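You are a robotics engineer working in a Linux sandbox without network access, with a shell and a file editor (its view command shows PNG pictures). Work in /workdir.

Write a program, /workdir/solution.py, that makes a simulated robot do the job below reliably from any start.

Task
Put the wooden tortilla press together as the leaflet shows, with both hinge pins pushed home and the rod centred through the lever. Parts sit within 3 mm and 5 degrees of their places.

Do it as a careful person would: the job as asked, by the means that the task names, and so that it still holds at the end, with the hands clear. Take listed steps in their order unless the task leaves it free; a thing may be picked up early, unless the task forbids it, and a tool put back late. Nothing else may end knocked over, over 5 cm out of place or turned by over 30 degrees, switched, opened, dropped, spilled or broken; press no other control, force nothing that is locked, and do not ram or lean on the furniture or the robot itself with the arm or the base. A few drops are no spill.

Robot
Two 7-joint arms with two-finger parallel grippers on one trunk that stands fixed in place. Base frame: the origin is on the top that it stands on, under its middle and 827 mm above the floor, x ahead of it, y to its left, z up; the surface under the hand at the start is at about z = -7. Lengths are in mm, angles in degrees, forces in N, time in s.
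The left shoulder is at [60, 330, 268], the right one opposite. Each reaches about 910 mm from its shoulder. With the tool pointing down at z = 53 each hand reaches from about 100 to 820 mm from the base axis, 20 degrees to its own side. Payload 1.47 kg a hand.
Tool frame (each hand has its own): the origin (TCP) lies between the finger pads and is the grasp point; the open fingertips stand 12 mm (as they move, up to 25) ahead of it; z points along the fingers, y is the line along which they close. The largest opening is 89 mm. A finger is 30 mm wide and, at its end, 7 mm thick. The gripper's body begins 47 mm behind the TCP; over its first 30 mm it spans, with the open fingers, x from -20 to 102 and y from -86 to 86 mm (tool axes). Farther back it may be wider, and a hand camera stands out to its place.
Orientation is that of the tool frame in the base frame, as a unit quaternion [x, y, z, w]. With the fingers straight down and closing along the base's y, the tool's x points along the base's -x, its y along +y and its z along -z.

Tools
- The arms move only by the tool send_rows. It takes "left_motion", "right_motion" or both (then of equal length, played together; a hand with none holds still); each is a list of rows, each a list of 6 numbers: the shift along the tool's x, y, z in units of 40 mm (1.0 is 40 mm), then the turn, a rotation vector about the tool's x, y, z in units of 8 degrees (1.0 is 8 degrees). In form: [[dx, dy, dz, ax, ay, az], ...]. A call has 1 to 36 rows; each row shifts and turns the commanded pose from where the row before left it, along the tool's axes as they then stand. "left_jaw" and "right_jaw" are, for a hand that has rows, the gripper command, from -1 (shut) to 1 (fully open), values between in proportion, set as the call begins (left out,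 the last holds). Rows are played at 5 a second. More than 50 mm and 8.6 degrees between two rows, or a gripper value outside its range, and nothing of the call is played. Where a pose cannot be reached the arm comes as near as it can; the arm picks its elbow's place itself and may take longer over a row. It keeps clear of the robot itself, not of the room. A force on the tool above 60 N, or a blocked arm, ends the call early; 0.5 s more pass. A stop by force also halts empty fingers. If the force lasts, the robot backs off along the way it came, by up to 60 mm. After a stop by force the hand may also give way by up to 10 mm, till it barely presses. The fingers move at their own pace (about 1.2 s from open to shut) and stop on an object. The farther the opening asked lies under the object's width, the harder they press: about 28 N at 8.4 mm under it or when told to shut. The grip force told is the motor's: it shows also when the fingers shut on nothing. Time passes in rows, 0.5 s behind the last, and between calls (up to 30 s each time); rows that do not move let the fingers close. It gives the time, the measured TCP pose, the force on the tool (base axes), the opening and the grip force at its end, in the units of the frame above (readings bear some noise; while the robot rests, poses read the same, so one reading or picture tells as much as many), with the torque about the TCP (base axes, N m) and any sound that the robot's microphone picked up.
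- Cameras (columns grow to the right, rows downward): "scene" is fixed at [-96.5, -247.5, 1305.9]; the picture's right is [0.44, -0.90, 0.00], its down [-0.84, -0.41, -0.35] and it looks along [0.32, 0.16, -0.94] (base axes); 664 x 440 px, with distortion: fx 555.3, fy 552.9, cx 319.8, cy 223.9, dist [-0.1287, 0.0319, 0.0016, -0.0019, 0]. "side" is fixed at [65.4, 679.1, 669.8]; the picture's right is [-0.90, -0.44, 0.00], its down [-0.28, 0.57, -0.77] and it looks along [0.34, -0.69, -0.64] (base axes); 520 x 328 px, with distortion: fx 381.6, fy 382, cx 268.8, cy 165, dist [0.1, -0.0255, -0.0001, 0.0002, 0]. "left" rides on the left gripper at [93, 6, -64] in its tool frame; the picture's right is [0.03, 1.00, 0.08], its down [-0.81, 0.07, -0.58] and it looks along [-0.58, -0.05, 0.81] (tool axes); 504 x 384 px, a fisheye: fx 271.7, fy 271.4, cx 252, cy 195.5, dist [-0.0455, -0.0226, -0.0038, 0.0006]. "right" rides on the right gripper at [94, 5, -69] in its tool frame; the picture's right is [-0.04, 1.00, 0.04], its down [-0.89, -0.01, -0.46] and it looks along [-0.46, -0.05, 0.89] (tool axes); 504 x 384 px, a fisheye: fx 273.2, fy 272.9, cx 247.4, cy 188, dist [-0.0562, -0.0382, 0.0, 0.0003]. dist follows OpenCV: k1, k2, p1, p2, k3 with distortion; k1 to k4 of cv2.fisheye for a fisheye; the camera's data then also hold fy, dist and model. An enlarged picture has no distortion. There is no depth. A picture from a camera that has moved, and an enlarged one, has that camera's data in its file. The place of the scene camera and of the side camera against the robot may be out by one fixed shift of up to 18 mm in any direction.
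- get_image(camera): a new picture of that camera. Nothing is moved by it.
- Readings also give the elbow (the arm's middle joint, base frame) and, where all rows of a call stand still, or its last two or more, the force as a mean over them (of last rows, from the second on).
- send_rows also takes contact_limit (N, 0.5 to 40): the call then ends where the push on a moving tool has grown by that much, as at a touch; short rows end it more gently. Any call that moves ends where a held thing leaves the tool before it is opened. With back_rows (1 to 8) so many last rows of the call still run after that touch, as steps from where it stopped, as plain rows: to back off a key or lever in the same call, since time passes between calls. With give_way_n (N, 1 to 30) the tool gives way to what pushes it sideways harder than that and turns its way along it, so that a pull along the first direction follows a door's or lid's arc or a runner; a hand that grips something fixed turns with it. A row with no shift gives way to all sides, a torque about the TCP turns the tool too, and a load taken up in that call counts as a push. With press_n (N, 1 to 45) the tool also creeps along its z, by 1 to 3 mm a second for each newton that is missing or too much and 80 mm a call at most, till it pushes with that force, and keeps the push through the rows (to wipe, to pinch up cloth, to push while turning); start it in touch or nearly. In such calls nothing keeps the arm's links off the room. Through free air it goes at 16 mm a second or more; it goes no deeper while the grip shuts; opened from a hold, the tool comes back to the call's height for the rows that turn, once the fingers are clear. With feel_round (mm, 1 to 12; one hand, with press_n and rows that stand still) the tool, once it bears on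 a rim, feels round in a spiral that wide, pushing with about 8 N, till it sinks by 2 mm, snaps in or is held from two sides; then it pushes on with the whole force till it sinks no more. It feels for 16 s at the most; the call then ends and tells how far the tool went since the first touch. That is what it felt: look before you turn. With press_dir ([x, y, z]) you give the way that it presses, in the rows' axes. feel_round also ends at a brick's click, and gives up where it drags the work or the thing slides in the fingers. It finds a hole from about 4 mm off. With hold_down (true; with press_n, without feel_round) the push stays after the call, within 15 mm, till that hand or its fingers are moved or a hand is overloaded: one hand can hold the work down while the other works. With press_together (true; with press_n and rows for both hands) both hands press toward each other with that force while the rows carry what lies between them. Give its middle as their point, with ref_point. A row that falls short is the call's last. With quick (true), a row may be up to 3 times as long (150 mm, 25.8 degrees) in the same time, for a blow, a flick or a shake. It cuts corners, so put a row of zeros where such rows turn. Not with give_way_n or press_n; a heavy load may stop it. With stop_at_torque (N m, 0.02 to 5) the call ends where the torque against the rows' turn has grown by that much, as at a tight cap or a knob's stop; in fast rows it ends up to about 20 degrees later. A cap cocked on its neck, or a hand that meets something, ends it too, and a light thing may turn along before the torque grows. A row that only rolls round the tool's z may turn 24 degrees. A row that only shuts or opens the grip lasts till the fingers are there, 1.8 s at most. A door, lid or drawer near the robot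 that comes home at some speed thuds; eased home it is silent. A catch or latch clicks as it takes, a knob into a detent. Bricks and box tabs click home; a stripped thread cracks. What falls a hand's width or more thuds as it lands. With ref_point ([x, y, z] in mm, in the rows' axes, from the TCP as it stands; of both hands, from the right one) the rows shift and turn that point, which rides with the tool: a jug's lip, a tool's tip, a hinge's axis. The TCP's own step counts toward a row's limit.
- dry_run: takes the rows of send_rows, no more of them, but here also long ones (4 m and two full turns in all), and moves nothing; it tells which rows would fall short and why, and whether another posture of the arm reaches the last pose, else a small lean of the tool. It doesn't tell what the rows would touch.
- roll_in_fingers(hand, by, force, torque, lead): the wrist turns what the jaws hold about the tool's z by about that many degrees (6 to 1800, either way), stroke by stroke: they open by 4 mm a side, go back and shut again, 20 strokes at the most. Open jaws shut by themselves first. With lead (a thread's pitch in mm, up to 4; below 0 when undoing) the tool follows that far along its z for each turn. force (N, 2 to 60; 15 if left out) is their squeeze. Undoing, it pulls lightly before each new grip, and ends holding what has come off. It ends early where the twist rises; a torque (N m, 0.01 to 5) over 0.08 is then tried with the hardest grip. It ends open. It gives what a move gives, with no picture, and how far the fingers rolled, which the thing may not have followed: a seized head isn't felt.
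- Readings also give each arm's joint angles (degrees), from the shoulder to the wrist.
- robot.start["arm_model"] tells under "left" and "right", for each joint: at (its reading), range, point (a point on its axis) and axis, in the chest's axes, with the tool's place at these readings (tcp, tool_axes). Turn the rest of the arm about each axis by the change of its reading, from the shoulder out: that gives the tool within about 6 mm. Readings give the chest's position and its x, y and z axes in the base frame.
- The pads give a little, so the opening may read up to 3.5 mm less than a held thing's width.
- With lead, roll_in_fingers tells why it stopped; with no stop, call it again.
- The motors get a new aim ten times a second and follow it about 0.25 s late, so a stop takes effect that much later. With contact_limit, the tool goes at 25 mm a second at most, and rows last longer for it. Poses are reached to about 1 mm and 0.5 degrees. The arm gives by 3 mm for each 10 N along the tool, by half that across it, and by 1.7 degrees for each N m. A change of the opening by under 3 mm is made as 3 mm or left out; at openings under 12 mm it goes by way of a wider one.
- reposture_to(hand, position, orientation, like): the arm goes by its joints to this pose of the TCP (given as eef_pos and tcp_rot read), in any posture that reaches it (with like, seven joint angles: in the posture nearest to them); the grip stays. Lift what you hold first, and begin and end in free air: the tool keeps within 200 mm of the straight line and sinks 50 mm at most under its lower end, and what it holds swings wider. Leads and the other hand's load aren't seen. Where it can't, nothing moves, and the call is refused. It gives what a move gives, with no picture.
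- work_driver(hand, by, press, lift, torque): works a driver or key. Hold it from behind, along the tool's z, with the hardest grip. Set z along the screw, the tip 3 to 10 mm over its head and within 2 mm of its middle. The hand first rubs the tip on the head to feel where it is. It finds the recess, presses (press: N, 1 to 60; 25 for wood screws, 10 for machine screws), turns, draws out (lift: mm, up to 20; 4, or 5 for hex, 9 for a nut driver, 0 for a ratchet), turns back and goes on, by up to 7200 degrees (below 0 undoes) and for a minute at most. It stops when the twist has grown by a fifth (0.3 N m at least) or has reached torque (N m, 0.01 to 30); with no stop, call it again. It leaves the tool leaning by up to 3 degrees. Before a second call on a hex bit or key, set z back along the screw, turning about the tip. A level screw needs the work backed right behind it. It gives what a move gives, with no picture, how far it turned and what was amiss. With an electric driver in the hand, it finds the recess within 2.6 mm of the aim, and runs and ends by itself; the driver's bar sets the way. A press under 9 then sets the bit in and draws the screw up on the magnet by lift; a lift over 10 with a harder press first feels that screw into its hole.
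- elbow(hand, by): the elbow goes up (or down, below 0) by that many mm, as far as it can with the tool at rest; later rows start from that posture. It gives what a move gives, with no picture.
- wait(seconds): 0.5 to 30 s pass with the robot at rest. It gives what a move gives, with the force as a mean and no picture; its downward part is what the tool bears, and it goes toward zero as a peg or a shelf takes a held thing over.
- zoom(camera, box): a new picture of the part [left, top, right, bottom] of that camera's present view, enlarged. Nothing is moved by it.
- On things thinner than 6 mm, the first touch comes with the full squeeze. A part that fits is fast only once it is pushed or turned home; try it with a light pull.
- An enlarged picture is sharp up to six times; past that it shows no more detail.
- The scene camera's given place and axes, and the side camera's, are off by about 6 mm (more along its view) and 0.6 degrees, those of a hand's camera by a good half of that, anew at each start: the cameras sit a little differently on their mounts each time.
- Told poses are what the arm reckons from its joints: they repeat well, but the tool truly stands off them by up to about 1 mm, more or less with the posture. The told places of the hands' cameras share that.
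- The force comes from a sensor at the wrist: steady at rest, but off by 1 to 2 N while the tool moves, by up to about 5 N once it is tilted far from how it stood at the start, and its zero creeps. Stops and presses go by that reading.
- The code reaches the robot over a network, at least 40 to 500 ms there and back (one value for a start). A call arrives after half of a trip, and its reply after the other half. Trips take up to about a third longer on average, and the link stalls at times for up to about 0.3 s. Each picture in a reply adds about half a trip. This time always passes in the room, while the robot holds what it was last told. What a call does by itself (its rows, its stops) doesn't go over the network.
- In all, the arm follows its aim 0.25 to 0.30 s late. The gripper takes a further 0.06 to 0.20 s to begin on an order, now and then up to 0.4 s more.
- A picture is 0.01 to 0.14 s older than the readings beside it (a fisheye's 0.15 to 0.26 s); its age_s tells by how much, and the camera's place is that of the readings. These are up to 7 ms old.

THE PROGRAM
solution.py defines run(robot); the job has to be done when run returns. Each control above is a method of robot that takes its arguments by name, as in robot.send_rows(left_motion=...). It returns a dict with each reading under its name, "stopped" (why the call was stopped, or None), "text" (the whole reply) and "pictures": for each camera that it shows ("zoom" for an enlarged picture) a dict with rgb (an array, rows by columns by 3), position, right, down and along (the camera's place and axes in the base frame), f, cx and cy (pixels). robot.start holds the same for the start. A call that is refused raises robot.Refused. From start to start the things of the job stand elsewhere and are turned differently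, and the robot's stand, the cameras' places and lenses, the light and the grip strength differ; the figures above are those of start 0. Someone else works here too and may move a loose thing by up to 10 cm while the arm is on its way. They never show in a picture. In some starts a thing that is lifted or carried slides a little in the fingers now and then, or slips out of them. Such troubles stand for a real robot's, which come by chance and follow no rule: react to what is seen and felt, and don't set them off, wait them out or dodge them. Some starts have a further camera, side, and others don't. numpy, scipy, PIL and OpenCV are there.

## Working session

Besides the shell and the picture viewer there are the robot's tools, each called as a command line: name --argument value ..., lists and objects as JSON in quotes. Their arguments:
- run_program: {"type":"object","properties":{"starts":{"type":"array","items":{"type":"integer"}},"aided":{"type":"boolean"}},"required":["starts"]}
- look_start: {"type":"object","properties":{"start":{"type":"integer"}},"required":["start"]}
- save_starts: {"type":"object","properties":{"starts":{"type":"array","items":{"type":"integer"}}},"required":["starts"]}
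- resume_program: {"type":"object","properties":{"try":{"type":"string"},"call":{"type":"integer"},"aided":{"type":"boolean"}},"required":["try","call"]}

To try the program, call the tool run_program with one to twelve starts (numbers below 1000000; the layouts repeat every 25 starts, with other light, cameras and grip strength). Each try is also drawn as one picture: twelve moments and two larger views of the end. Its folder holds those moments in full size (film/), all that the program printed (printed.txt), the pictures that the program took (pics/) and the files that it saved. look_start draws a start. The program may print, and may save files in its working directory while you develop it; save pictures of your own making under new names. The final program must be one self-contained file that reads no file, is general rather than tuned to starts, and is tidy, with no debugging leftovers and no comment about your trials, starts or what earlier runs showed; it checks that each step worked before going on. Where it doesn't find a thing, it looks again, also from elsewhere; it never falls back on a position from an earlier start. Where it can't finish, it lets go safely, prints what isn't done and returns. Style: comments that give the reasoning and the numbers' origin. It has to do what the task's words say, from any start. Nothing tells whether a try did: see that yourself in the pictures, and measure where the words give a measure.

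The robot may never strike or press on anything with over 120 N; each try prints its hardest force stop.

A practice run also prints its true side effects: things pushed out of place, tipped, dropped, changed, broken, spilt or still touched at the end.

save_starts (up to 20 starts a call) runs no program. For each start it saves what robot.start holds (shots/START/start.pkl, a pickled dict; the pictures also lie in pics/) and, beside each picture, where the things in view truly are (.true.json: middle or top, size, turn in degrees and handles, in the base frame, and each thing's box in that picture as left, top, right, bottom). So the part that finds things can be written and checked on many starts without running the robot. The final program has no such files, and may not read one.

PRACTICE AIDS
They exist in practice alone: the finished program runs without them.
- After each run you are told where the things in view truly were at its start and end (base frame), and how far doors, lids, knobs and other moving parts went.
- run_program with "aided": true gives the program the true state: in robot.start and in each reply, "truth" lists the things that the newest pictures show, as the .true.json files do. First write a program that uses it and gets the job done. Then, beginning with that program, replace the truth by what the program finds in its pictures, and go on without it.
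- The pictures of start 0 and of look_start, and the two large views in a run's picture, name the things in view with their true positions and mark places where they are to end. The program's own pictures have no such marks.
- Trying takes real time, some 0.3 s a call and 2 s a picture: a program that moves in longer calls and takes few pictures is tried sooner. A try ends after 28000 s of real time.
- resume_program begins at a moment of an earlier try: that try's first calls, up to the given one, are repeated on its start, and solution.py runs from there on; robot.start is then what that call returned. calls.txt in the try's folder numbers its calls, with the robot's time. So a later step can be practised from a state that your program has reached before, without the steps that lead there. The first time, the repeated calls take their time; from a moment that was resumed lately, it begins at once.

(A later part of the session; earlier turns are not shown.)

```bash
cd /workdir && wc -l src/*.py && cat src/a_geom.py src/b_shapes.py
```

```text
    88 src/a_geom.py
   321 src/b_shapes.py
    86 src/c_arm.py
   217 src/d_vision.py
   239 src/e_detect.py
   219 src/f_hand.py
   541 src/g_plan.py
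   526 src/h_job.py
  2237 total
import contextlib
import functools
import itertools
from collections import namedtuple

import cv2
import numpy as np
from numpy.linalg import inv
from scipy.ndimage import gaussian_filter1d, maximum_filter1d
from scipy.optimize import least_squares
from scipy.spatial.distance import cdist
from scipy.spatial.transform import Rotation

HANDS = ("left", "right")
X, Y, Z = np.eye(3)


# ---------------------------------------------------------------------------
# Poses: 4x4 matrices, lengths in mm, angles in degrees
# ---------------------------------------------------------------------------

def pose(axes=None, at=(0, 0, 0)):
    T = np.eye(4)
    if axes is not None:
        T[:3, :3] = axes
    T[:3, 3] = at
    return T


def shift(x=0.0, y=0.0, z=0.0):
    return pose(at=(x, y, z))


def turn(axis, degrees):
    return pose(Rotation.from_rotvec(np.asarray(axis) * np.radians(degrees)).as_matrix())


def nudge(step):
    """The pose of a shift (3 numbers) with a rotation vector in degrees (3 more)."""
    return pose(Rotation.from_rotvec(np.radians(step[3:6])).as_matrix(), step[:3])


def carry(T, points):
    return np.asarray(points, float) @ T[:3, :3].T + T[:3, 3]


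def unit(v):
    return v / np.maximum(np.linalg.norm(v, axis=-1, keepdims=True), 1e-9)


def offset(A, B):
    """The nudge that takes pose A to pose B, in A's axes."""
    D = inv(A) @ B
    return np.r_[D[:3, 3], np.degrees(Rotation.from_matrix(D[:3, :3]).as_rotvec())]


def gap(A, B):
    """Distance and angle between two poses."""
    d = offset(A, B)
    return np.linalg.norm(d[:3]), np.linalg.norm(d[3:])


def raised(T, by):
    return shift(z=by) @ T


def backed(T, by):
    """A tool pose drawn back as steeply upward as the plane of its pads allows."""
    _, y, z = T[:3, :3].T
    return pose(at=by * unit(Z - y[2] * y - y[2] ** 2 * z)) @ T


def angle(a, b):
    return np.degrees(np.arccos(np.clip(unit(a) @ unit(b), -1, 1)))


def ball(points, margin=0.0):
    """Middle and radius of a ball round some points."""
    middle = (points.min(0) + points.max(0)) / 2
    return middle, np.linalg.norm(points - middle, axis=1).max() + margin


def lean(T):
    """How far a tool pose points away from straight down."""
    return angle(T[:3, 2], -Z)


DOWN = turn(Y, 180)  # the tool's axes with the fingers straight down


# ---------------------------------------------------------------------------
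# Shapes
# ---------------------------------------------------------------------------

def box(x, y, z):
    """Low and high corner; each extent is (low, high), or one number for +- that much."""
    return np.array([(-e, e) if np.isscalar(e) else sorted(e) for e in (x, y, z)], float).T


def dots(start, end, spacing=1.2):
    """Points along a line, short of its ends, with the line's direction."""
    start, end = np.array(start, float), np.array(end, float)
    count = max(2, int(np.linalg.norm(end - start) / spacing) - 1)
    points = np.linspace(start, end, count + 2)[1:-1]
    return np.c_[points, np.tile(unit(end - start), (count, 1))]


def dabs(scale, stripes):
    """Rows of point and paint along stripes of (paint, start, end)."""
    return np.array([(*p, paint) for paint, *ends in stripes for p in np.linspace(*ends, 12) * scale]).reshape(-1, 4)


def box_distance(points, boxes):
    """Signed distance of each point to the nearest of some boxes."""
    out = np.abs(points[..., None, :] - boxes.mean(1)) - (boxes[:, 1] - boxes[:, 0]) / 2
    return (np.linalg.norm(np.maximum(out, 0), axis=-1) + np.minimum(out.max(-1), 0)).min(-1)


def behind(points, eye, boxes):
    """Which points some boxes hide from the eye."""
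    way = eye - points
    way = np.where(np.abs(way) < 1e-9, 1e-9, way)
    t = (boxes[None] - points[:, None, None]) / way[:, None, None]
    enter, leave = t.min(2).max(2), t.max(2).min(2)
    return ((enter < leave) & (leave > 0) & (enter < 1)).any(1)


def placed(T, boxes):
    """Boxes at a pose as solids: for each its middle and its three half edges."""
    half = (boxes[:, 1] - boxes[:, 0]) / 2
    return np.concatenate([carry(T, boxes.mean(1))[:, None], half[:, :, None] * T[:3, :3].T], 1)


def extent(solids, way=Z):
    """The least and the most that solids reach along a direction."""
    along = solids @ way
    half = np.abs(along[:, 1:]).sum(1)
    return (along[:, 0] - half).min(), (along[:, 0] + half).max()


def clearance(A, B, enough=30.0):
    """The gap between two sets of solids by the separating-axis test, below 0 in overlap."""
    apart = np.abs(A[:, None, 0] - B[:, 0]) - np.abs(A[:, None, 1:]).sum(2) - np.abs(B[:, 1:]).sum(1)
    i, j = np.nonzero(apart.max(2) < enough)
    if not len(i):
        return enough
    edges = np.concatenate([A[i, 1:], B[j, 1:]], 1)
    crossed = np.cross(edges[:, :3, None], edges[:, None, 3:]).reshape(-1, 9, 3)
    axes = unit(np.concatenate([edges, crossed], 1) + 1e-6)
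    gaps = np.abs(axes @ (A[i, 0] - B[j, 0])[..., None])[..., 0] - np.abs(axes @ edges.transpose(0, 2, 1)).sum(2)
    return min(enough, gaps.max(1).min())


def from_balls(solids, balls):
    """The gap between some solids and some balls (middle and radius)."""
    out = np.abs(unit(solids[:, 1:]) @ (balls[:, :3] - solids[:, :1]).swapaxes(1, 2)) \
        - np.linalg.norm(solids[:, 1:], axis=2, keepdims=True)
    return (np.linalg.norm(np.maximum(out, 0), axis=1) - balls[:, 3]).min()


class Joinery:
    """A shape made of boxes. `bores` run along x: (half length, y, z, radius). `mortises`
    are flat boxes that mark rectangular openings in a top face."""

    ROUNDING = 1.0  # radius of the wood's edges

    def __init__(self, scale, boxes, bores=(), mortises=(), stripes=()):
        self.boxes, self.paint = np.array(boxes) * scale, dabs(scale, stripes)
        creases = np.vstack([self._creases(b) for b in self.boxes])
        found = [creases[:, :6]]
        for low, high in np.array(mortises).reshape(-1, 2, 3) * scale:
            corners = [low, (high[0], *low[1:]), high, (low[0], *high[1:])]
            found += [dots(corners[i - 1], corners[i], 0.6) for i in range(4)]
        phi = np.radians(np.arange(0, 360, 10))
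        for half, y, z, radius in np.array(bores).reshape(-1, 4) * scale:
            for x in (-half, half):
                found.append(np.c_[0 * phi + x, y + radius * np.cos(phi), z + radius * np.sin(phi),
                                   0 * phi, -np.sin(phi), np.cos(phi)])
        self.lines = np.vstack(found)
        self.bulges = np.pad(creases[:, 6:], ((0, len(self.lines) - len(creases)), (0, 0)))
        self.cores = self.boxes + (0.29 * self.ROUNDING + 0.02) * np.array([[1], [-1]])

    def _creases(self, corners):
        """A box's edges, less the stretches where it merges with another: round a real
        crease one or three of the four quadrants are wood. The crown of a rounded edge lies
        0.29 radii inside both faces; the last columns lead from its centre to that crown."""
        found = []
        for axis, first, second in itertools.product(range(3), (0, 1), (0, 1)):
            u, v = (axis + 1) % 3, (axis + 2) % 3
            ends, outward = corners.copy(), np.zeros(3)
            ends[:, u], ends[:, v] = corners[first, u], corners[second, v]
            outward[[u, v]] = 2 * first - 1, 2 * second - 1
            line = dots(*ends)
            filled = sum(box_distance(line[:, :3] + a * np.eye(3)[u] + b * np.eye(3)[v], self.boxes) < 0
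                         for a in (-0.1, 0.1) for b in (-0.1, 0.1))
            outward = np.outer(filled == 1, self.ROUNDING * outward)
            found.append(np.c_[line[:, :3] - 0.29 * outward, line[:, 3:], 0.71 * outward][filled % 2 == 1])
        return np.vstack(found)

    def outline(self, eye):
        """Rows of point and direction for the edges seen from the eye. Against the
        background a rounded edge shows where the sight line grazes it."""
        seen = ~behind(self.lines[:, :3], eye, self.cores)
        lines, bulges = self.lines[seen], self.bulges[seen]
        normals = unit(np.cross(eye - lines[:, :3], lines[:, 3:]))
        out = (normals * bulges).sum(1, keepdims=True)
        lines[:, :3] += (np.abs(out) > 0.6 * self.ROUNDING) * (np.sign(out) * self.ROUNDING * normals - bulges)
        return lines


class Turned:
    """A shape turned about x, from its profile of (x, radius)."""

    def __init__(self, scale, profile, boxes, stripes):
        self.profile = np.array(profile, float) * scale
        self.boxes, self.paint = np.array(boxes) * scale, dabs(scale, stripes)

    def outline(self, eye):
        """The silhouette: where each cone of the profile turns away from the eye, and the
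        arcs of the rims that join those lines."""
        away, bearing = np.hypot(eye[1], eye[2]), np.arctan2(eye[2], eye[1])
        steps = np.diff(self.profile, axis=0)
        x, radius = self.profile[:-1].T
        facing = (radius + steps[:, 1] / np.maximum(steps[:, 0], 1e-6) * (eye[0] - x)) / away
        limb = np.arccos(np.clip(facing, -1, 1))
        found = [np.empty((0, 6))]
        for i, side in itertools.product(range(len(steps)), (-1, 1)):
            phi = bearing + side * limb[i]
            if abs(facing[i]) < 1:
                found.append(dots(*[(a, r * np.cos(phi), r * np.sin(phi))
                                    for a, r in self.profile[i:i + 2]], 0.7))
            if i:
                count = int(abs(limb[i] - limb[i - 1]) * radius[i] / 0.5)
                arc = bearing + side * np.linspace(limb[i - 1], limb[i], count + 2)[1:-1]
                found.append(np.c_[0 * arc + x[i], radius[i] * np.cos(arc), radius[i] * np.sin(arc),
                                   0 * arc, -np.sin(arc), np.cos(arc)])
        lines = np.vstack(found)
        ray = lines[:, None, :3] + unit(eye - lines[:, :3])[:, None] * np.arange(1, 60, 2.0)[:, None]
        skin = np.interp(ray[..., 0], *self.profile.T, left=0, right=0)
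        return lines[(np.hypot(ray[..., 1], ray[..., 2]) > skin - 0.2).all(1)]


class Blocks:
    """A shape that is only ever in the way."""

    def __init__(self, boxes):
        self.boxes = np.array(boxes)


class Lines:
    """Edges that are always in sight."""

    paint = dabs(1, ())

    def __init__(self, segments):
        self.lines = np.vstack([dots(a, b, 0.5) for a, b in segments])

    def outline(self, eye):
        return self.lines


class Thing:
    """A shape at a pose."""

    def __init__(self, kind, shape, T):
        self.kind, self.shape, self.T = kind, shape, T

    def at(self, T):
        return Thing(self.kind, self.shape, T)

    def solids(self):
        return placed(self.T, self.shape.boxes)

    def hides(self, points, eye):
        back = inv(self.T)
        return behind(carry(back, points), carry(back, eye), self.shape.boxes + [[0.3], [-0.3]])


class Group:
    """Several things as one shape, in the frame of the first."""

    paint = dabs(1, ())

    def __init__(self, things):
        self.things = [t.at(inv(things[0].T) @ t.T) for t in things]

    def outline(self, eye):
        found = []
        for thing in self.things:
            lines = thing.shape.outline(carry(inv(thing.T), eye))
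            lines = np.c_[carry(thing.T, lines[:, :3]), lines[:, 3:] @ thing.T[:3, :3].T]
            found.append(lines[~hidden(lines[:, :3], eye, [t for t in self.things if t is not thing])])
        return np.vstack(found)


def hidden(points, eye, things):
    """Which points some things hide. The sight lines begin 2 mm toward the eye, or a
    thing's own support would hide its foot."""
    lifted = points + 2 * unit(eye - points)
    found = np.zeros(len(points), bool)
    for thing in things:
        found |= thing.hides(lifted, eye)
    return found


RED, GREY = 0, 1
ROUND, FLAT = ("pin", "rod"), ("plate", "lever")
CRADLES = np.array([280, -130, 14])  # the middle of the rod in its cradles, on the board


@functools.cache
def make_shapes(s):
    """The press's parts, measured in enlarged pictures. A kit's sizes all go with one
    factor s (1 for a 270 mm base). In the finished press all parts have the base's axes:
    x across, y toward the hinge, z up. Each origin is the middle of the part's extent."""
    return {
        "base": Joinery(s, [box(90, 135, 15)], mortises=[
            box((side * a, side * b), y, (15, 15)) for side in (-1, 1)
            for a, b, y in ((59.6, 76.4, (100.1, 120.9)), (16.3, 29.2, (-124.5, -99.4)))]),
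        "short post": Joinery(s, [box(12, 17, (-6, 24)), box(8, 10, (-22, -6)), box(6, 8, (-24, -22))],
                              [(12, 0, 7.3, 4.6)]),
        "tall post": Joinery(s, [box(10, 17, (-28, 46)), box(6, 12, (-44, -28)), box(4, 10, (-46, -44))],
                             [(10, 0, 29.4, 4.6)]),
        "plate": Joinery(s, [box(80, (-104.5, 65), (-23, 1)), box(55, (65, 104.5), (-23, 1)),
                             box(60, (-34.5, -6.5), (1, 23))], [(55, 89.6, -9.7, 4.6)]),
        # The lever's bore counts fourfold, since it alone tells on which side the lever lies.
        "lever": Joinery(s, [box(11.5, (-123.5, 49), 11), box(10.7, (49, 122.7), 10.2)],
                         4 * [(11.5, -110, 0, 4.5)], stripes=[(RED, (0, 53, 10), (0, 119, 10))]),
        "pin": Turned(s, [(-32.8, 0), (-32.8, 5.9), (-31.9, 8), (-29.8, 8.85), (-15.6, 8.85), (-15.6, 3.92),
                          (29.8, 3.92), (32.8, 1.8), (32.8, 0)],
                      [box((-32.8, -15.6), 9, 9), box((-15.6, 32.8), 4, 4)],
                      [(RED, (-31.8, 0, 0), (-16.6, 0, 0)), (GREY, (-10, 0, 0), (29, 0, 0))]),
        "rod": Turned(s, [(-47, 0), (-47, 1.8), (-44, 3.92), (44, 3.92), (47, 1.8), (47, 0)],
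                      [box(47, 4, 4)], [(GREY, (-44, 0, 0), (44, 0, 0))]),
        # The board's top is its z = 0; on it are fixed four sockets and four cradles.
        "board": Joinery(s, [box(390, 165, (-10, 0))] + [
            box(wide, deep, (0, high)) + (x, y, 0) for xs, y, wide, deep, high in (
                ((240, 325), 115, 15.5, 17.5, 15), ((240, 325), 25, 13.5, 19.5, 15),
                ((250, 310), -130, 4, 11, 15), ((270,), -60, 4, 11, 10), ((-240,), 135, 4, 11, 10))
            for x in xs]),
        # An A3 sheet: x along its foot, y up its face.
        "leaflet": Joinery(1, [box(210, (0, 297), (-2, 0))], stripes=[
            (GREY, (side * 205, 5, 0), end) for side in (-1, 1) for end in ((0, 5, 0), (side * 205, 80, 0))]),
        "leaflet's stand": Blocks([box(210, (0, 297), (-130, 0))]),
    }


def upright(kind, T):
    """A pose, rolled about the part's axis as far as that makes no difference, so that its z points upward."""
    if kind == "lever":
        return max(T, T @ turn(Y, 180), key=lambda rolled: rolled[2, 2] - rolled[2, 0])
    return T @ turn(X, np.degrees(np.arctan2(-T[2, 1], T[2, 2]))) if kind in ROUND else T


def resting_poses(kind, shape, every=False):
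    """How a part can lie on the plane z = 0, up to a turn about z. Poses that only differ
    by the part's symmetry are left out unless `every` is set."""
    if kind == "pin":  # on its head's rim and its tip
        return [shift(z=0.8 * shape.profile[:, 1].max()) @ turn(Y, 6.2)]
    turns = [pose()] + [turn(Y, 90)] * (kind == "lever")
    if "post" in kind:
        turns += [turn(X, 180)] + [turn(axis, by) for axis in (X, Y) for by in (90, -90)[:1 + every]]
    return [raised(T, -extent(placed(T, shape.boxes))[0]) for T in turns]


def leaning_poses(kind, shape):
    """How a part that has fallen against something can stand on the plane z = 0: tilted from
    its resting poses, in steps that lift one end by 20 mm."""
    for rest in resting_poses(kind, shape):
        tilts = []
        for axis, way in ((X, Y), (Y, X)):
            step = min(25, np.degrees(20 / np.ptp(extent(placed(rest, shape.boxes), way))))
            most = 5 * (way is X) if kind in ROUND else min(3, int(45 / step))
            tilts.append([turn(axis, k * step) for k in range(-most, most + 1)])
        for roll, pitch in itertools.product(*tilts):
            yield raised(pitch @ roll @ rest, -extent(placed(pitch @ roll @ rest, shape.boxes))[0])


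def fingertip(width):
    """How far the fingertips stand ahead of the TCP: they swing on 52 mm links that are
    upright at an opening of 20 mm."""
    return 25.3 - 52 + np.sqrt(52 ** 2 - (width / 2 - 10) ** 2)


def finger_boxes(width):
    """Pads, their backing, and the links up to the gripper's body, in the tool frame."""
    w, tip = width / 2, fingertip(width)
    return np.array([b for side in (-1, 1) for b in (
        box(15.3, (side * w, side * (w + 7.5)), (tip - 39, tip)),
        box(8, (side * w, side * (w + 15)), (tip - 45, tip - 9)),
        box(14, (side * w, side * (w + 17)), (tip - 75, tip - 39)),
        box(8, (side * w, side * (w + 28)), (tip - 80, tip - 46)),
        box(8, (side * w, side * min(w + 51, 87)), (tip - 90, tip - 56)))])


def gripper_in_sight(T, width):
    """What a hand's camera can see of its own gripper."""
    return Thing("gripper", Blocks([*(finger_boxes(width) + [[-0.7], [0.7]]), box((-20, 32), 51, (-90, -46))]), T)


def open_finger_outline(width):
    """The open fingers' silhouette as a hand camera sees it (tool frame), fitted once
    together with views of the base from many sides."""
    def at(x, y, z, side):
        return x, side * (width / 2 + y), z
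    return Lines([(at(*a, side), at(*b, side)) for side in (-1, 1) for a, b in (
        ((15, 7.77, 8.5), (15, 7.77, 1.5)), ((6.88, 14.82, -1.5), (6.88, 14.82, -17.5)),
        ((10, 0.86, 12.18), (-10, 0.86, 12.18)), ((-16.36, 0.86, 7.5), (-16.36, 0.86, -12.5)),
        ((14.18, 2.4, 11.66), (14.18, 7.2, 11.66)))])
```

```bash
cd /workdir && cat src/e_detect.py
```

```text
# ---------------------------------------------------------------------------
# Finding things on the table
# ---------------------------------------------------------------------------

class Chart:
    """Views from above, merged into one map for each height: only what really is at that
    height coincides in all of them. A map's layers are edges of eight directions, red and steel."""

    CELL = 2.0
    CORNER, CELLS = np.array([40.0, -520.0]), np.array([380, 520])  # all that the hands can reach

    def __init__(self, views):
        self.maps = {}
        self.sheets = [self._sheet(view) for view in views]

    def _sheet(self, view):
        """A view's layers on the plane z = 0, and a last one that tells where it sees anything."""
        eye, ray = view.T[:3, 3], view.T[:3, :3] @ np.r_[(len(view.rgb) / 2 - view.centre) / view.f, 1]
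        corner = (eye - ray * eye[2] / ray[2])[:2] - 330
        grid = np.dstack([*(np.mgrid[:660, :660] + corner[:, None, None]), np.zeros((660, 660))])
        image = view.sample(view.pixels(grid))
        steepness = []
        for blur in (2.4, 0.8):
            dx, dy = np.gradient(cv2.GaussianBlur(image, None, blur), axis=(0, 1))
            steepness.append(np.sqrt((dx ** 2 + dy ** 2).sum(2)))
        sharp = np.maximum(steepness[1] - steepness[0], 0) ** 2
        doubled = np.arctan2(*(cv2.GaussianBlur(a.sum(2), None, 1.2) for a in (-2 * dx * dy, dy ** 2 - dx ** 2)))
        layers = [sharp / (sharp + 0.02 ** 2) * np.maximum(np.cos(doubled - k * np.pi / 4), 0) ** 2 for k in range(8)]
        layers = [cv2.dilate(layer, np.ones((3, 3))) for layer in layers] + list(np.moveaxis(paints(image), 2, 0))
        layers = np.dstack([cv2.GaussianBlur(a, None, 1.0) - cv2.blur(a, (41, 41)) for a in layers])[::2, ::2]
        seen = view.shows(grid[3::6, 3::6].reshape(-1, 3)).reshape(110, 110).astype(np.float32)
        seen = cv2.resize(cv2.erode(seen, np.ones((3, 3))), (330, 330))[..., None]
        return eye, corner, (100 * np.dstack([layers * seen, seen])).astype(np.int16)

    def map(self, z):
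        """The layers at a height, in percent."""
        z = 4 * round(z / 4)
        if z not in self.maps:
            total = 0
            for eye, corner, sheet in self.sheets:
                spread = eye[2] / (eye[2] - z)
                x, y = (eye[:2] + (self.CORNER - eye[:2]) * spread - corner) / self.CELL
                total += cv2.warpAffine(sheet, np.array([[spread, 0, y], [0, spread, x]]), self.CELLS[::-1],
                                        flags=cv2.INTER_LINEAR | cv2.WARP_INVERSE_MAP)
            # Where few views agree that counts for less.
            self.maps[z] = np.moveaxis(total[..., :-1] / (total[..., -1:] / np.float32(100) + 0.7), 2, 0).astype(np.int8, "C")
        return self.maps[z]

    def places(self, shape, rest, count):
        """The likeliest (merit, pose) of a shape, turned about z and shifted from its pose `rest`."""
        lines = shape.outline(carry(inv(rest), rest[:3, 3] + 400 * Z))
        lines = lines[carry(rest, lines[:, :3])[:, 2] < 160]  # higher up the views hardly overlap
        lines = lines[np.linspace(0, len(lines) - 1, int(np.clip(len(lines) / 8, 40, 120))).astype(int)]
        ways = lines[:, 3:] @ rest[:3, :3].T
        points, bearings = carry(rest, lines[:, :3]), np.degrees(np.arctan2(ways[:, 1], ways[:, 0]))
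        spots, paint = painted(shape, rest)
        points = np.r_[points, spots]
        maps = [self.map(z) for z in points[:, 2]]
        best, yaws = np.zeros(self.CELLS, np.int16), np.zeros(self.CELLS)
        radius = max(np.linalg.norm(points[:, :2], axis=1).max(), 25)
        for yaw in np.arange(0, 360, np.degrees(4 / radius)):  # steps of 4 mm at the rim
            cells = np.round(carry(turn(Z, yaw), points)[:, :2] / self.CELL).astype(int)
            (x0, y0), (x1, y1) = (-cells.min(0)).clip(0), self.CELLS - cells.max(0).clip(0)
            if x0 < x1 and y0 < y1:
                total = np.zeros((x1 - x0, y1 - y0), np.int16)
                directions = np.round((bearings + yaw) / 22.5).astype(int) % 8
                for layers, (x, y), k in zip(maps, cells, np.r_[directions, 8 + paint]):
                    total += layers[k, x0 + x:x1 + x, y0 + y:y1 + y]
                better = total > best[x0:x1, y0:y1]
                best[x0:x1, y0:y1][better], yaws[x0:x1, y0:y1][better] = total[better], yaw
        peaks = np.argwhere((best == cv2.dilate(best, np.ones((7, 7)))) & (best > 0))
        peaks = peaks[np.argsort(-best[tuple(peaks.T)])[:count]]
        return [(best[x, y] / len(points), shift(*(self.CORNER + self.CELL * np.array([x, y]))) @ turn(Z, yaws[x, y]) @ rest)
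                for x, y in peaks]


KIT = {"plate": 1, "lever": 1, "pin": 2, "rod": 1, "tall post": 2, "short post": 2}  # the plainest to see first


class Stocktaking:
    """Puts on the bench what some views from above show. The chart proposes places, a fit in
    the views themselves decides, and what has been found rules out its room for the rest."""

    SEEN = 0.3  # from so far off, things score less than FOUND

    def __init__(self, bench, overviews):
        self.bench, self.overviews, self.views = bench, overviews, sum(overviews, [])
        self.chart = Chart(self.views)

    def reconcile(self, shape, T, size=0.0):
        """The arms disagree by up to 2 mm, which a fit in the views of both takes for 3 mm of height.
        So fit a shape in each overview alone, and shift the views till it is in one place in all."""
        fits = [(fit(shape, T, views, freedom(T, pose(), (2, 2, 3), (0, 0, 0.4), size), tolerance=0.7), views)
                for views in self.overviews]
        note("  reconcile", *[(round(f.score, 2), round(f.size, 4), f.T[:3, 3]) for f, _ in fits])  # dev
        fits = [(found, views) for found, views in fits if found.score > FOUND]
        if not fits:
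            return T, 1.0
        T = T @ nudge(np.mean([offset(T, found.T) for found, _ in fits], 0))
        for found, views in fits:
            for view in views:
                change = pose(at=(T - found.T)[:3, 3])
                view.T, view.near = change @ view.T, [thing.at(change @ thing.T) for thing in view.near]
        self.chart = Chart(self.views)
        return T, np.mean([found.size for found, _ in fits])

    def fitted(self, shape, T, kind, size=0.0, leaning=False):
        points = carry(T, shape.outline(carry(inv(T), T[:3, 3] + 400 * Z))[::9, :3])
        shares = np.array([view.shows(points).mean() for view in self.views])
        views = [self.views[i] for i in np.argsort(-shares)[:None if kind == "board" else 8] if shares[i]]
        spin = 170 / np.ptp(points, axis=0).max()
        flat = freedom(T, pose(), (2.5, 2.5, 0.7 + 1.5 * size), (0, 0, max(spin, 0.5)), size)
        others = self.bench.things(self.bench.press if kind == "base" else ())
        if kind == "leaflet":
            return fit(shape, T, views, freedom(T, T, (8, 2, 2), (2, 1, 1)), others, tolerance=1.2)
        if leaning:
            T = fit(shape, T, views, freedom(T, pose(), 3, min(2.5 * spin, 8)), others, tolerance=0.9, most=120).T
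            return fit(shape, T, views, freedom(T, pose(), 1.5, min(spin, 4)), others, tolerance=0.9, most=120)
        if kind in ROUND:  # which may lie across an edge
            return fit_firmly(shape, T, views, flat, freedom(T, pose(), 3, 1.5 * spin), others, tolerance=0.9, most=120)
        return fit(shape, T, views, flat, others, tolerance=0.9, most=120 if "post" in kind else 260)

    def likeliest(self, shape, rests, count):
        places = [place for rest in rests for place in self.chart.places(shape, rest, count)]
        return [T for _, T in sorted(places, key=lambda place: -place[0])]

    def sized(self, kind, guesses, doubt):
        """The best fit from some guesses of pose and of the kit's size, and the size by that fit."""
        found, s = max(((self.fitted(make_shapes(s)[kind], T, kind, doubt), s) for T, s in guesses),
                       key=lambda pair: pair[0].score)
        note("  sized", kind, round(found.score, 2), s * found.size, found.T[:3, 3])  # dev
        return found, round(s * found.size, 4)

    def size_up(self):
        """The base tells the table's height, which is within 1 cm of z = -7, and the kit's size;
        the board, being three times as long, then tells that size better."""
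        bench = self.bench
        guesses = sorted(((*place, s) for s in np.arange(0.9, 1.09, 0.03) for z in (10, 18, 26)
                          for place in self.chart.places(make_shapes(s)["base"], shift(z=z), 1)), key=lambda g: -g[0])
        base, s = self.sized("base", [(T, s) for _, T, s in guesses[:3]], 1.5)
        base, s = self.sized("base", [(base.T @ turn(Z, flip), s + more) for flip in (0, 180) for more in (-0.01, 0, 0.01)], 0.7)
        if base.score < self.SEEN:
            return False
        place, size = self.reconcile(make_shapes(s)["base"], base.T, 0.5)
        s = round(s * size, 4)
        board, board_size = self.sized("board", [(T, s + more) for more in (-0.006, 0, 0.006) for T in self.likeliest(
            make_shapes(s + more)["board"], [shift(z=place[2, 3] - 15 * s)], 1)], 0.3)
        s = board_size if board.score > FOUND else s
        bench.scale, bench.shapes, bench.table = s, make_shapes(s), place[2, 3] - 25 * s
        bench.press = [Thing("base", bench.shapes["base"], place)]
        return True

    def find_press(self):
        bench, shape = self.bench, Group(self.bench.press)
        guesses = [bench.base.T] + self.likeliest(shape, [shift(z=bench.base.T[2, 3])], 3)
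        found = max((self.fitted(shape, T, "base") for T in guesses), key=lambda f: f.score)
        note("  press", round(found.score, 2), offset(bench.base.T, found.T))  # dev
        if found.score > self.SEEN:
            bench.put_press(self.reconcile(shape, found.T)[0])
        return found.score > self.SEEN

    def can_lie(self, thing):
        """Whether a thing is borne by something and not inside anything; the board's sockets and cradles
        are hollow. The leaflet's margin looks just like the rod, which therefore has to be clear of it."""
        def gap_to(own, kinds, boxes=None):
            solids = [t.solids()[:boxes] for t in self.bench.things() if t.kind in kinds]
            return clearance(own, np.concatenate(solids)) if solids else np.inf

        whole = thing.solids()
        bottom = extent(whole)[0]
        level = thing.kind not in ROUND and np.abs(thing.T[2, :3]).max() > 0.9995  # then its middle must be borne
        foot = placed(shift(*thing.T[:2, 3], bottom), box(3, 3, (0, 1))[None]) if level else whole
        return min(bottom - self.bench.table, gap_to(foot, ("board", "base", *KIT))) < 4 \
            and min(bottom - self.bench.table, gap_to(whole, ("board",), 1), gap_to(whole, ("base", "stand", *KIT))) > -4 \
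            and (thing.kind != "rod" or gap_to(whole, ("stand",)) > 12)

    def guesses(self, kind, leaning):
        """Where a thing may be: in one of its seats, or on the table or on something flat."""
        bench, shape = self.bench, self.bench.shapes[kind]
        board = bench.table + 10 * bench.scale
        if kind == "board":
            return self.likeliest(shape, [shift(z=board)], 2)
        if kind == "leaflet":  # leaning back, away from the robot
            return [T for T in self.likeliest(shape, [shift(z=bench.table) @ turn(X, 63)], 60) if T[0, 1] > 0.3][:8]
        levels = [bench.table, board] + [t.T[2, 3] + t.shape.boxes[0, 1, 2] for t in bench.things()
                                         if t.kind in ("base", "plate")]
        levels += [board + 15 * bench.scale] * leaning  # on the sockets
        levels += [extent(t.solids())[1] for t in bench.things() if (t.kind, kind) == ("plate", "lever")]
        rests = [raised(T, z) for T in (leaning_poses if leaning else resting_poses)(kind, shape) for z in levels]
        rests += [shift(z=board + CRADLES[2] * bench.scale)] * (kind == "rod")
        lying = (T for T in self.likeliest(shape, rests, 30) if self.can_lie(Thing(kind, shape, T)))
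        seats = [bench.base.T @ seat.T for seat in bench.seats() if seat.kind == kind]
        if kind in ROUND:
            seats = [lengthwise(shape, T @ shift(x), self.views, bench.things()) for T in seats for x in (-40, 40)]
        return seats + list(itertools.islice(lying, 30 if leaning or "post" in kind else 12))

    def candidates(self, kind, leaning=False):
        """The things of a kind that the views bear out, each with its merit; most real ones have over 1."""
        bench, shape = self.bench, self.bench.shapes[kind]
        for T in self.guesses(kind, leaning):
            found = self.fitted(shape, T, kind, leaning=leaning)
            thing = Thing(kind, shape, upright(kind, found.T))
            possible = kind not in KIT or self.can_lie(thing) or bench.seat_of(thing)
            if possible and found.score > self.SEEN and found.paint > PAINTED:
                refuted = any(t.kind == kind and gap(t.T, found.T)[0] < 5 for t in bench.phantoms)
                # A shadow can look just like the rod, but it does not lie in the cradles.
                cradled = any(np.linalg.norm(carry(t.T, CRADLES * bench.scale) - found.T[:3, 3]) < 20
                              for t in bench.fixed if (t.kind, kind) == ("board", "rod"))
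                # With more freedom, a shape fits better by chance too.
                merit = found.score + found.worse_half + (found.paint - 1) / 2 - 0.2 * leaning
                thing.why = round(found.score, 2), round(found.worse_half, 2), round(found.paint, 2), leaning  # dev
                yield merit + cradled - 2 * refuted, thing

    def find(self, kind, wanted):
        """Put up to so many things of a kind on the bench; tells whether all were found."""
        bench, candidates, chosen = self.bench, [], []
        for leaning in (False, True)[:1 + (kind in KIT)]:
            if sum(merit > 1 for merit, _ in chosen) >= wanted:
                break
            candidates, chosen = candidates + list(self.candidates(kind, leaning)), []
            for merit, thing in sorted(candidates, key=lambda candidate: -candidate[0]):
                if all(t.kind != kind or gap(t.T, thing.T)[0] > 15 for t in bench.press + [t for _, t in chosen]):
                    chosen.append((merit, thing))
        for k, (merit, thing) in enumerate(chosen[:wanted + 1]): note("  cand", kind, wanted - k, round(merit, 2), *thing.why, thing.T[:3, 3], thing.T[2, :3])  # dev
        for _, thing in chosen[:wanted]:
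            (bench.loose if kind in KIT else bench.fixed).append(thing)
            bench.fixed += [Thing("stand", bench.shapes["leaflet's stand"], thing.T)] * (kind == "leaflet")
        return len(chosen) >= wanted

    def run(self):
        """Gives the kinds of things that were not found."""
        bench = self.bench
        bench.fixed, bench.loose = [], []
        if not (self.find_press() if bench.press else self.size_up()):
            return ["base"]
        return [kind for kind, count in {"board": 1, "leaflet": 1, **KIT}.items()
                if not self.find(kind, count - sum(t.kind == kind for t in bench.press))]
```

```bash
cd /workdir && cat src/c_arm.py src/f_hand.py
```

```text
# ---------------------------------------------------------------------------
# Arm kinematics
# ---------------------------------------------------------------------------

class Arm:
    """Kinematics from robot.start["arm_model"]. Left to itself the elbow wanders low and
    into joint limits, so each posture is chosen here and handed to reposture_to."""

    SWIVELS = np.arange(-75.0, 76.0, 15.0)  # tried values of joint 3, the spare freedom

    def __init__(self, model, chest):
        self.at = np.array(model["at"])
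        self.low, self.high = np.array(model["range"]).T
        self.points = carry(chest, model["point"])
        self.axes = unit(np.array(model["axis"])) @ chest[:3, :3].T
        self.tool = chest @ pose(np.array(model["tool_axes"]).T, model["tcp"])
        self.cross = np.array([np.cross(np.eye(3), a) for a in self.axes])

    def forward(self, q):
        """Tool poses, joint places and joint axes for a batch of postures."""
        phi = np.radians(np.atleast_2d(q) - self.at)[:, :, None, None]
        spins = np.eye(3) + np.sin(phi) * self.cross + (1 - np.cos(phi)) * (self.cross @ self.cross)
        R, t = np.tile(np.eye(3), (len(phi), 1, 1)), np.zeros((len(phi), 3))
        points, axes = [], []
        for j in range(7):
            points.append(R @ self.points[j] + t)
            axes.append(R @ self.axes[j])
            R = R @ spins[:, j]
            t = points[j] - R @ self.points[j]
        T = np.tile(np.eye(4), (len(phi), 1, 1))
        T[:, :3, :3], T[:, :3, 3] = R, t
        return T @ self.tool, np.stack(points, 1), np.stack(axes, 1)

    def tool_at(self, q):
        return self.forward(q)[0][0]

    def toward(self, q, goal, rounds):
        """Newton steps from a batch of postures to a tool pose, with joint 3 held."""
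        free = [0, 1, 3, 4, 5, 6]
        q = q.copy()
        for _ in range(rounds):
            T, points, axes = self.forward(q)
            twist = Rotation.from_matrix(goal[:3, :3] @ T[:, :3, :3].transpose(0, 2, 1)).as_rotvec()
            error = np.c_[(goal[:3, 3] - T[:, :3, 3]) / 300, twist]  # 300 mm weigh as a radian
            if np.abs(error).max() < 1e-4:
                break
            J = np.concatenate([np.cross(axes, T[:, None, :3, 3] - points) / 300, axes], 2)[:, free]
            step = np.linalg.solve(J @ J.transpose(0, 2, 1) + 1e-3 * np.eye(6), J @ error[..., None])[..., 0]
            q[:, free] += np.degrees(step / np.maximum(1, np.abs(step).max(1, keepdims=True) / 0.5))
        return q, np.abs(error).max(1) < 3e-3

    def allows(self, q):
        """Whether postures keep off the joints' ends. Joint 4 under 30 degrees is an almost
        stretched arm, where rows go astray; from 166 on the arm is folded onto itself."""
        return (np.minimum(q - self.low, self.high - q).min(-1) > 7) & (q[..., 3] > 30) & (q[..., 3] < 160)

    def solve(self, path, near=None):
        """The series of postures that pass the poses of `path` in turn, each with its cost,
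        the best first. `near` favours little joint travel."""
        reach = path[0][:2, 3] - self.points[0, :2]
        bearing = np.degrees(np.arctan2(reach[1], reach[0])) * self.axes[0, 2]
        q = np.array([[bearing - 0.8 * s, -15, s, 110, 0, 70, roll]
                      for s in self.SWIVELS for roll in (-90, 90)])
        cost = np.zeros(len(q))
        postures = []
        for goal in path:
            q, reached = self.toward(q, goal, 8 if postures else 25)
            q = q if postures else (q + 180) % 360 - 180
            postures.append(q)
            margin = np.minimum(q - self.low, self.high - q)
            joints = self.forward(q)[1]
            elbow = joints[:, 3] - self.points[0]
            inward = np.maximum(0, -elbow[:, 1] * np.sign(self.points[0, 1]) - 120)
            here = (np.maximum(0, 1 - margin / 45) ** 2).sum(1) * 3 + (q[:, 2] / 70) ** 2 \
                + (inward / 150) ** 2 + np.maximum(0, (55 - q[:, 3]) / 20) ** 2
            good = reached & self.allows(q) & (joints[:, 3, 2] > 270)
            cost = np.maximum(cost, np.where(good, here, np.inf))
            alive = np.isfinite(cost)
            if not alive.any():
                return []
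            q, cost, postures = q[alive], cost[alive], [p[alive] for p in postures]
        if near is not None:
            cost = cost + np.abs(postures[0] - near).max(1) / 200
        return [(np.array(postures)[:, i], cost[i]) for i in cost.argsort()]


# ---------------------------------------------------------------------------
# One hand: its moves and its camera
# ---------------------------------------------------------------------------

class Trouble(Exception):
    """A step did not go as planned."""


class Lost(Trouble):
    """Something is not where it was thought to be."""


class NoWay(Trouble):
    """An arm cannot get somewhere."""


def rows_between(start, end, count):
    """Rows for a straight move; their units are 40 mm and 8 degrees."""
    poses = [nudge(offset(start, end) * k / count) for k in range(count + 1)]
    return [(offset(a, b) / [40, 40, 40, 8, 8, 8]).tolist() for a, b in zip(poses, poses[1:])]


class Hand:
    OPEN = 89.0

    def __init__(self, robot, name):
        start = robot.start
        self.robot, self.name = robot, name
        self.arm = Arm(start["arm_model"][name], pose(np.array(start["chest axes"]).T, start["chest position"]))
        self.shoulder = self.arm.points[0]
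        self.read(start)
        self.aim = self.T
        self.lens = start["pictures"][name]
        self.mount = inv(self.T) @ camera_pose(self.lens)
        self.told_mounts = [self.mount]
        self.calibrated, self.cast = False, 0.0
        self.load, self.load_width = None, 0.0  # the part in the fingers, posed in the tool frame
        self.refused = []  # tool poses that turned out to be of no use
        self.side = np.sign(self.shoulder[1])
        # Turned out and back so far that the shoulder's motor, which is on each arm's left, is out of the way.
        self.parked = np.array([15 * self.side - 145, -6, 0, 113, 0, 73, 0])
        x, y, z = self.mount[:3, 3]
        # Gripper body, cable box, camera, its bracket and wrist, each with about 4 mm to spare.
        self.body = np.array([box((-24, 35), 55, (-80, -45)), box((-37, 42), 55, (-160, -75)),
                              box((-59, -30), 22, (-122, -76)),
                              box((x - 26, x + 25), (y - 26, y + 26), (z - 42, z + 9)),
                              box((30, x), (y - 22, y + 22), (-150, z - 20)), box(48, 48, (-310, -150))])

    def read(self, reply):
        self.T = pose(Rotation.from_quat(reply[self.name + "_tcp_rot"]).as_matrix(), reply[self.name + "_eef_pos"])
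        self.q = np.array(reply[self.name + "_joint angles"])
        self.width = reply[self.name + "_width"]
        self.force = np.array(reply[self.name + "_ft_force"])
        self.stopped = reply.get("stopped")
        self.reply = reply  # dev

    def solids(self, T, width, load=None):
        solids = placed(T, np.r_[finger_boxes(width), self.body])
        return np.r_[solids, placed(T @ load.T, load.shape.boxes)] if load else solids

    def forearm(self, q):
        """Cubes that cover the wrist's knuckle and the forearm."""
        _, joints, _ = self.arm.forward(q)
        middles = np.linspace(joints[0, 5], joints[0, 3], 5)
        return placed(pose(), box(45, 45, 45) + middles[:, None])

    def bulk(self, postures, width=30):
        """The room that the arm takes in some postures: the gripper's solids, and balls (middle and
        radius) round its column, links and motor housings, sized by where the robot stops itself."""
        tools, at, axis = self.arm.forward(postures)
        at, axis, tcp = at.swapaxes(0, 1), axis.swapaxes(0, 1), tools[:, :3, 3]
        links = [(at[j] - less * axis[j], at[j] + more * axis[j], 63) for j, less, more in ((1, 45, 72), (3, 55, 55), (5, 35, 35))]
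        links += [(at[1] * (1, 1, 0), at[1] - 125 * Z, 77), (at[1] - 100 * Z, at[1], 66), (at[1], at[2], 63),
                  ((at[1] + 2 * at[3]) / 3, at[3], 95), (at[3], at[5], 78),
                  (tcp - 320 * tools[:, :3, 2], tcp - 170 * tools[:, :3, 2], 62)]
        starts, ends, radii = zip(*links)
        balls = np.c_[np.linspace(starts, ends, 5, axis=2).reshape(-1, 3), np.repeat(radii, 5 * len(tools))]
        return balls, np.concatenate([self.solids(T, width)[:-1] for T in tools])

    def obey(self, reply, may_stop=False):
        """Take in a call's reply, and raise what was not meant to happen."""
        self.read(reply)
        if self.stopped:
            self.aim = self.T
        if self.load and self.width < self.load_width - 4:
            self.load = None
            note("SLIP at", self.T[:3, 3])  # dev
            raise Lost("a part slipped out of the fingers")
        if self.stopped and not may_stop:
            raise Lost(self.stopped)

    def swing(self, q):
        """Go by the joints to a posture."""
        T = self.arm.tool_at(q)
        note("  swing", self.name, T[:3, 3].round(), q.round(), "from", self.q.round(), self.reply["time_s"])  # dev
        try:
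            reply = self.robot.reposture_to(hand=self.name, position=T[:3, 3].tolist(), like=q.tolist(),
                                            orientation=Rotation.from_matrix(T[:3, :3]).as_quat().tolist())
        except self.robot.Refused as refusal:
            raise NoWay(str(refusal)) from None
        self.aim = T
        self.obey(reply)

    def reaches(self, path):
        """Whether the robot would pass some poses in straight lines from here."""
        rows = [row for start, end in zip([self.aim] + path, path) for row in rows_between(start, end, 6)]
        reply = self.robot.dry_run(**{self.name + "_motion": rows})
        if "short" in reply["text"]: note("  DRY", reply["text"][-150:])  # dev
        return self.name + " hand would fall short" not in reply

    def send(self, rows, width=None, **options):
        jaw = {} if width is None else {self.name + "_jaw": float(np.clip(2 * width / self.OPEN - 1, -1, 1))}
        self.obey(self.robot.send_rows(**{self.name + "_motion": np.asarray(rows).tolist()}, **jaw, **options),
                  may_stop=bool(options))

    def glide(self, goal, speed=120.0, **options):
        """Move in a straight line at `speed` mm/s. A row lasts 0.2 s, and it adds to the pose
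        last commanded, not to the one reached."""
        start, whole = self.aim, offset(self.aim, goal)
        count = int(np.clip(np.ceil(max(np.linalg.norm(whole[:3]) / (0.2 * speed),
                                        np.linalg.norm(whole[3:]) / 5)), 1, 36))
        self.aim = goal
        self.send(rows_between(start, goal, count), **options)
        if self.stopped:
            gone = offset(start, self.T)[:3] @ whole[:3] / max(whole[:3] @ whole[:3], 1e-6)
            self.aim = start @ nudge(whole * np.r_[[gone] * 3, [np.clip(gone, 0, 1)] * 3])
        note("  glide", self.name[0], whole.round(1), "err", offset(goal, self.T).round(2), "F", self.force, "w", self.width, self.stopped and self.stopped[26:70], self.reply["time_s"])  # dev

    def lower(self, goal, width=None):
        """Go down gently, since something may have been moved into the way."""
        self.glide(goal, 25, width=width, contact_limit=6)
        if gap(self.T, goal)[0] > 3:
            raise Lost("the hand met something")

    def drive(self, goal, most):
        """Push on to a pose with at most about `most` N; gives by how much it fell short. The arm
        yields by a millimetre to every 1.5 N, sideways too, which would cant a pin in its bore.
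        So the aim is led by what the readings lack, and taken back at the end. It also gives
        way to a push from the side, which would wedge the pin."""
        way, idle = unit(goal[:3, 3] - self.aim[:3, 3]), self.force
        for _ in range(30):
            lack, felt = goal[:3, 3] - self.T[:3, 3], self.force - idle
            short, spare = lack @ way, most + felt @ way
            if short < 0.5 or spare < 0:
                break
            aside = lack - short * way
            aside = unit(aside) * np.clip(np.linalg.norm(aside) - 0.6, 0, 0.7)  # poses scatter by 0.6 mm anyway
            aside += (felt - (felt @ way) * way) / 4
            self.glide(pose(at=min(short, 8, 1.5 + spare / 2.5) * way + aside) @ self.aim, 14)
        self.glide(pose(at=-short * way) @ goal, 25)
        return short

    def press(self, way, force, rows, **options):
        """Let the robot press along a direction of the base frame."""
        self.send(np.zeros((rows, 6)), press_n=force, press_dir=(way @ self.T[:3, :3]).tolist(), **options)
        note("  press", self.name[0], force, options, offset(self.aim, self.T).round(1), "F", self.force, self.stopped and self.stopped[26:90], self.reply["time_s"])  # dev
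        self.aim = self.T

    def jaws(self, width):
        if abs(width - self.width) > 1:
            self.send(np.zeros((1, 6)), width)
        note("  jaws", round(width, 1), self.width, self.reply[self.name + "_grip_force"], self.force, self.reply["time_s"])  # dev

    def rest(self):
        self.obey(self.robot.wait(seconds=0.5))

    def window(self, T, point, radius):
        """The box of the fisheye picture that shows a ball round a point, with the tool at T,
        and the share of it that is within the frame."""
        p = carry(inv(T @ self.mount), point)
        if p[2] < 30:
            return None, 0.0
        half = min(radius / p[2], 0.6)
        lens = self.lens
        K = np.array([[lens["f"], 0, lens["cx"]], [0, lens["fy"], lens["cy"]], [0, 0, 1]])
        corners = p[:2] / p[2] + half * np.array([[[-1.0, -1], [1, -1], [-1, 1], [1, 1]]])
        u, v = np.sort(cv2.fisheye.distortPoints(corners, K, np.array(lens["dist"], float))[0], axis=0).T
        wanted = np.array([[u[1], v[1]], [u[2], v[2]]])
        within = np.clip(wanted, 0, lens["rgb"].shape[1::-1])
        return within.ravel().tolist(), np.diff(within, axis=0).prod() / max(np.diff(wanted, axis=0).prod(), 1)

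    def zoom(self, point, radius):
        frame, share = self.window(self.T, point, radius)
        if share < 0.3:
            return None
        picture = self.robot.zoom(camera=self.name, box=frame)["pictures"]["zoom"]
        self.told_mounts.append(inv(self.T) @ camera_pose(picture))
        return picture

    def in_sight(self, T):
        """What hides things from the camera with the tool at T."""
        return [gripper_in_sight(T, self.width)] + ([self.load.at(T @ self.load.T)] if self.load else [])

    def views(self, point, radius):
        """A list with an enlarged view of a ball round a point; empty if that is out of sight."""
        picture = self.zoom(point, radius)
        if picture is None:
            return []
        # The camera's pose is told with more digits than the tool's, so it gives the tool's.
        told = np.mean(self.told_mounts, 0)
        tool = camera_pose(picture) @ inv(pose(Rotation.from_matrix(told[:3, :3]).as_matrix(), told[:3, 3]))
        return [View(picture, tool @ self.mount, self.in_sight(tool), self.cast)]

    def calibrate(self):
        """The camera's told place is up to 9 mm out; the open fingers show where it really
        is, and their grey pads show its colour cast."""
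        pictures = [self.zoom(carry(self.T, (0, side * 47, 0)), 33) for side in (-1, 1)]
        views = [View(p, self.mount) for p in pictures if p]
        outline = open_finger_outline(88.7)
        T = fit(outline, pose(), views, freedom(pose(), self.mount, (2.5, 2.5, 5), 0.3), tolerance=0.25).T
        T, score, *_ = fit(outline, T, views, freedom(pose(), self.mount, (0.5, 0.5, 1), 1), tolerance=0.2,
                           search=False)
        note("calibrate", self.name, round(score, 2), offset(self.mount, inv(T) @ self.mount))  # dev
        if score > 0.6:
            self.mount, self.calibrated = inv(T) @ self.mount, True
            pads = carry(T, list(itertools.product((-8, 0, 8), (-44.3, 44.3), (-15, -5, 5))))
            self.cast = np.median(np.vstack([v.sample(v.pixels(pads))[v.shows(pads)] for v in views]), 0) * (0, 1, 1)
```

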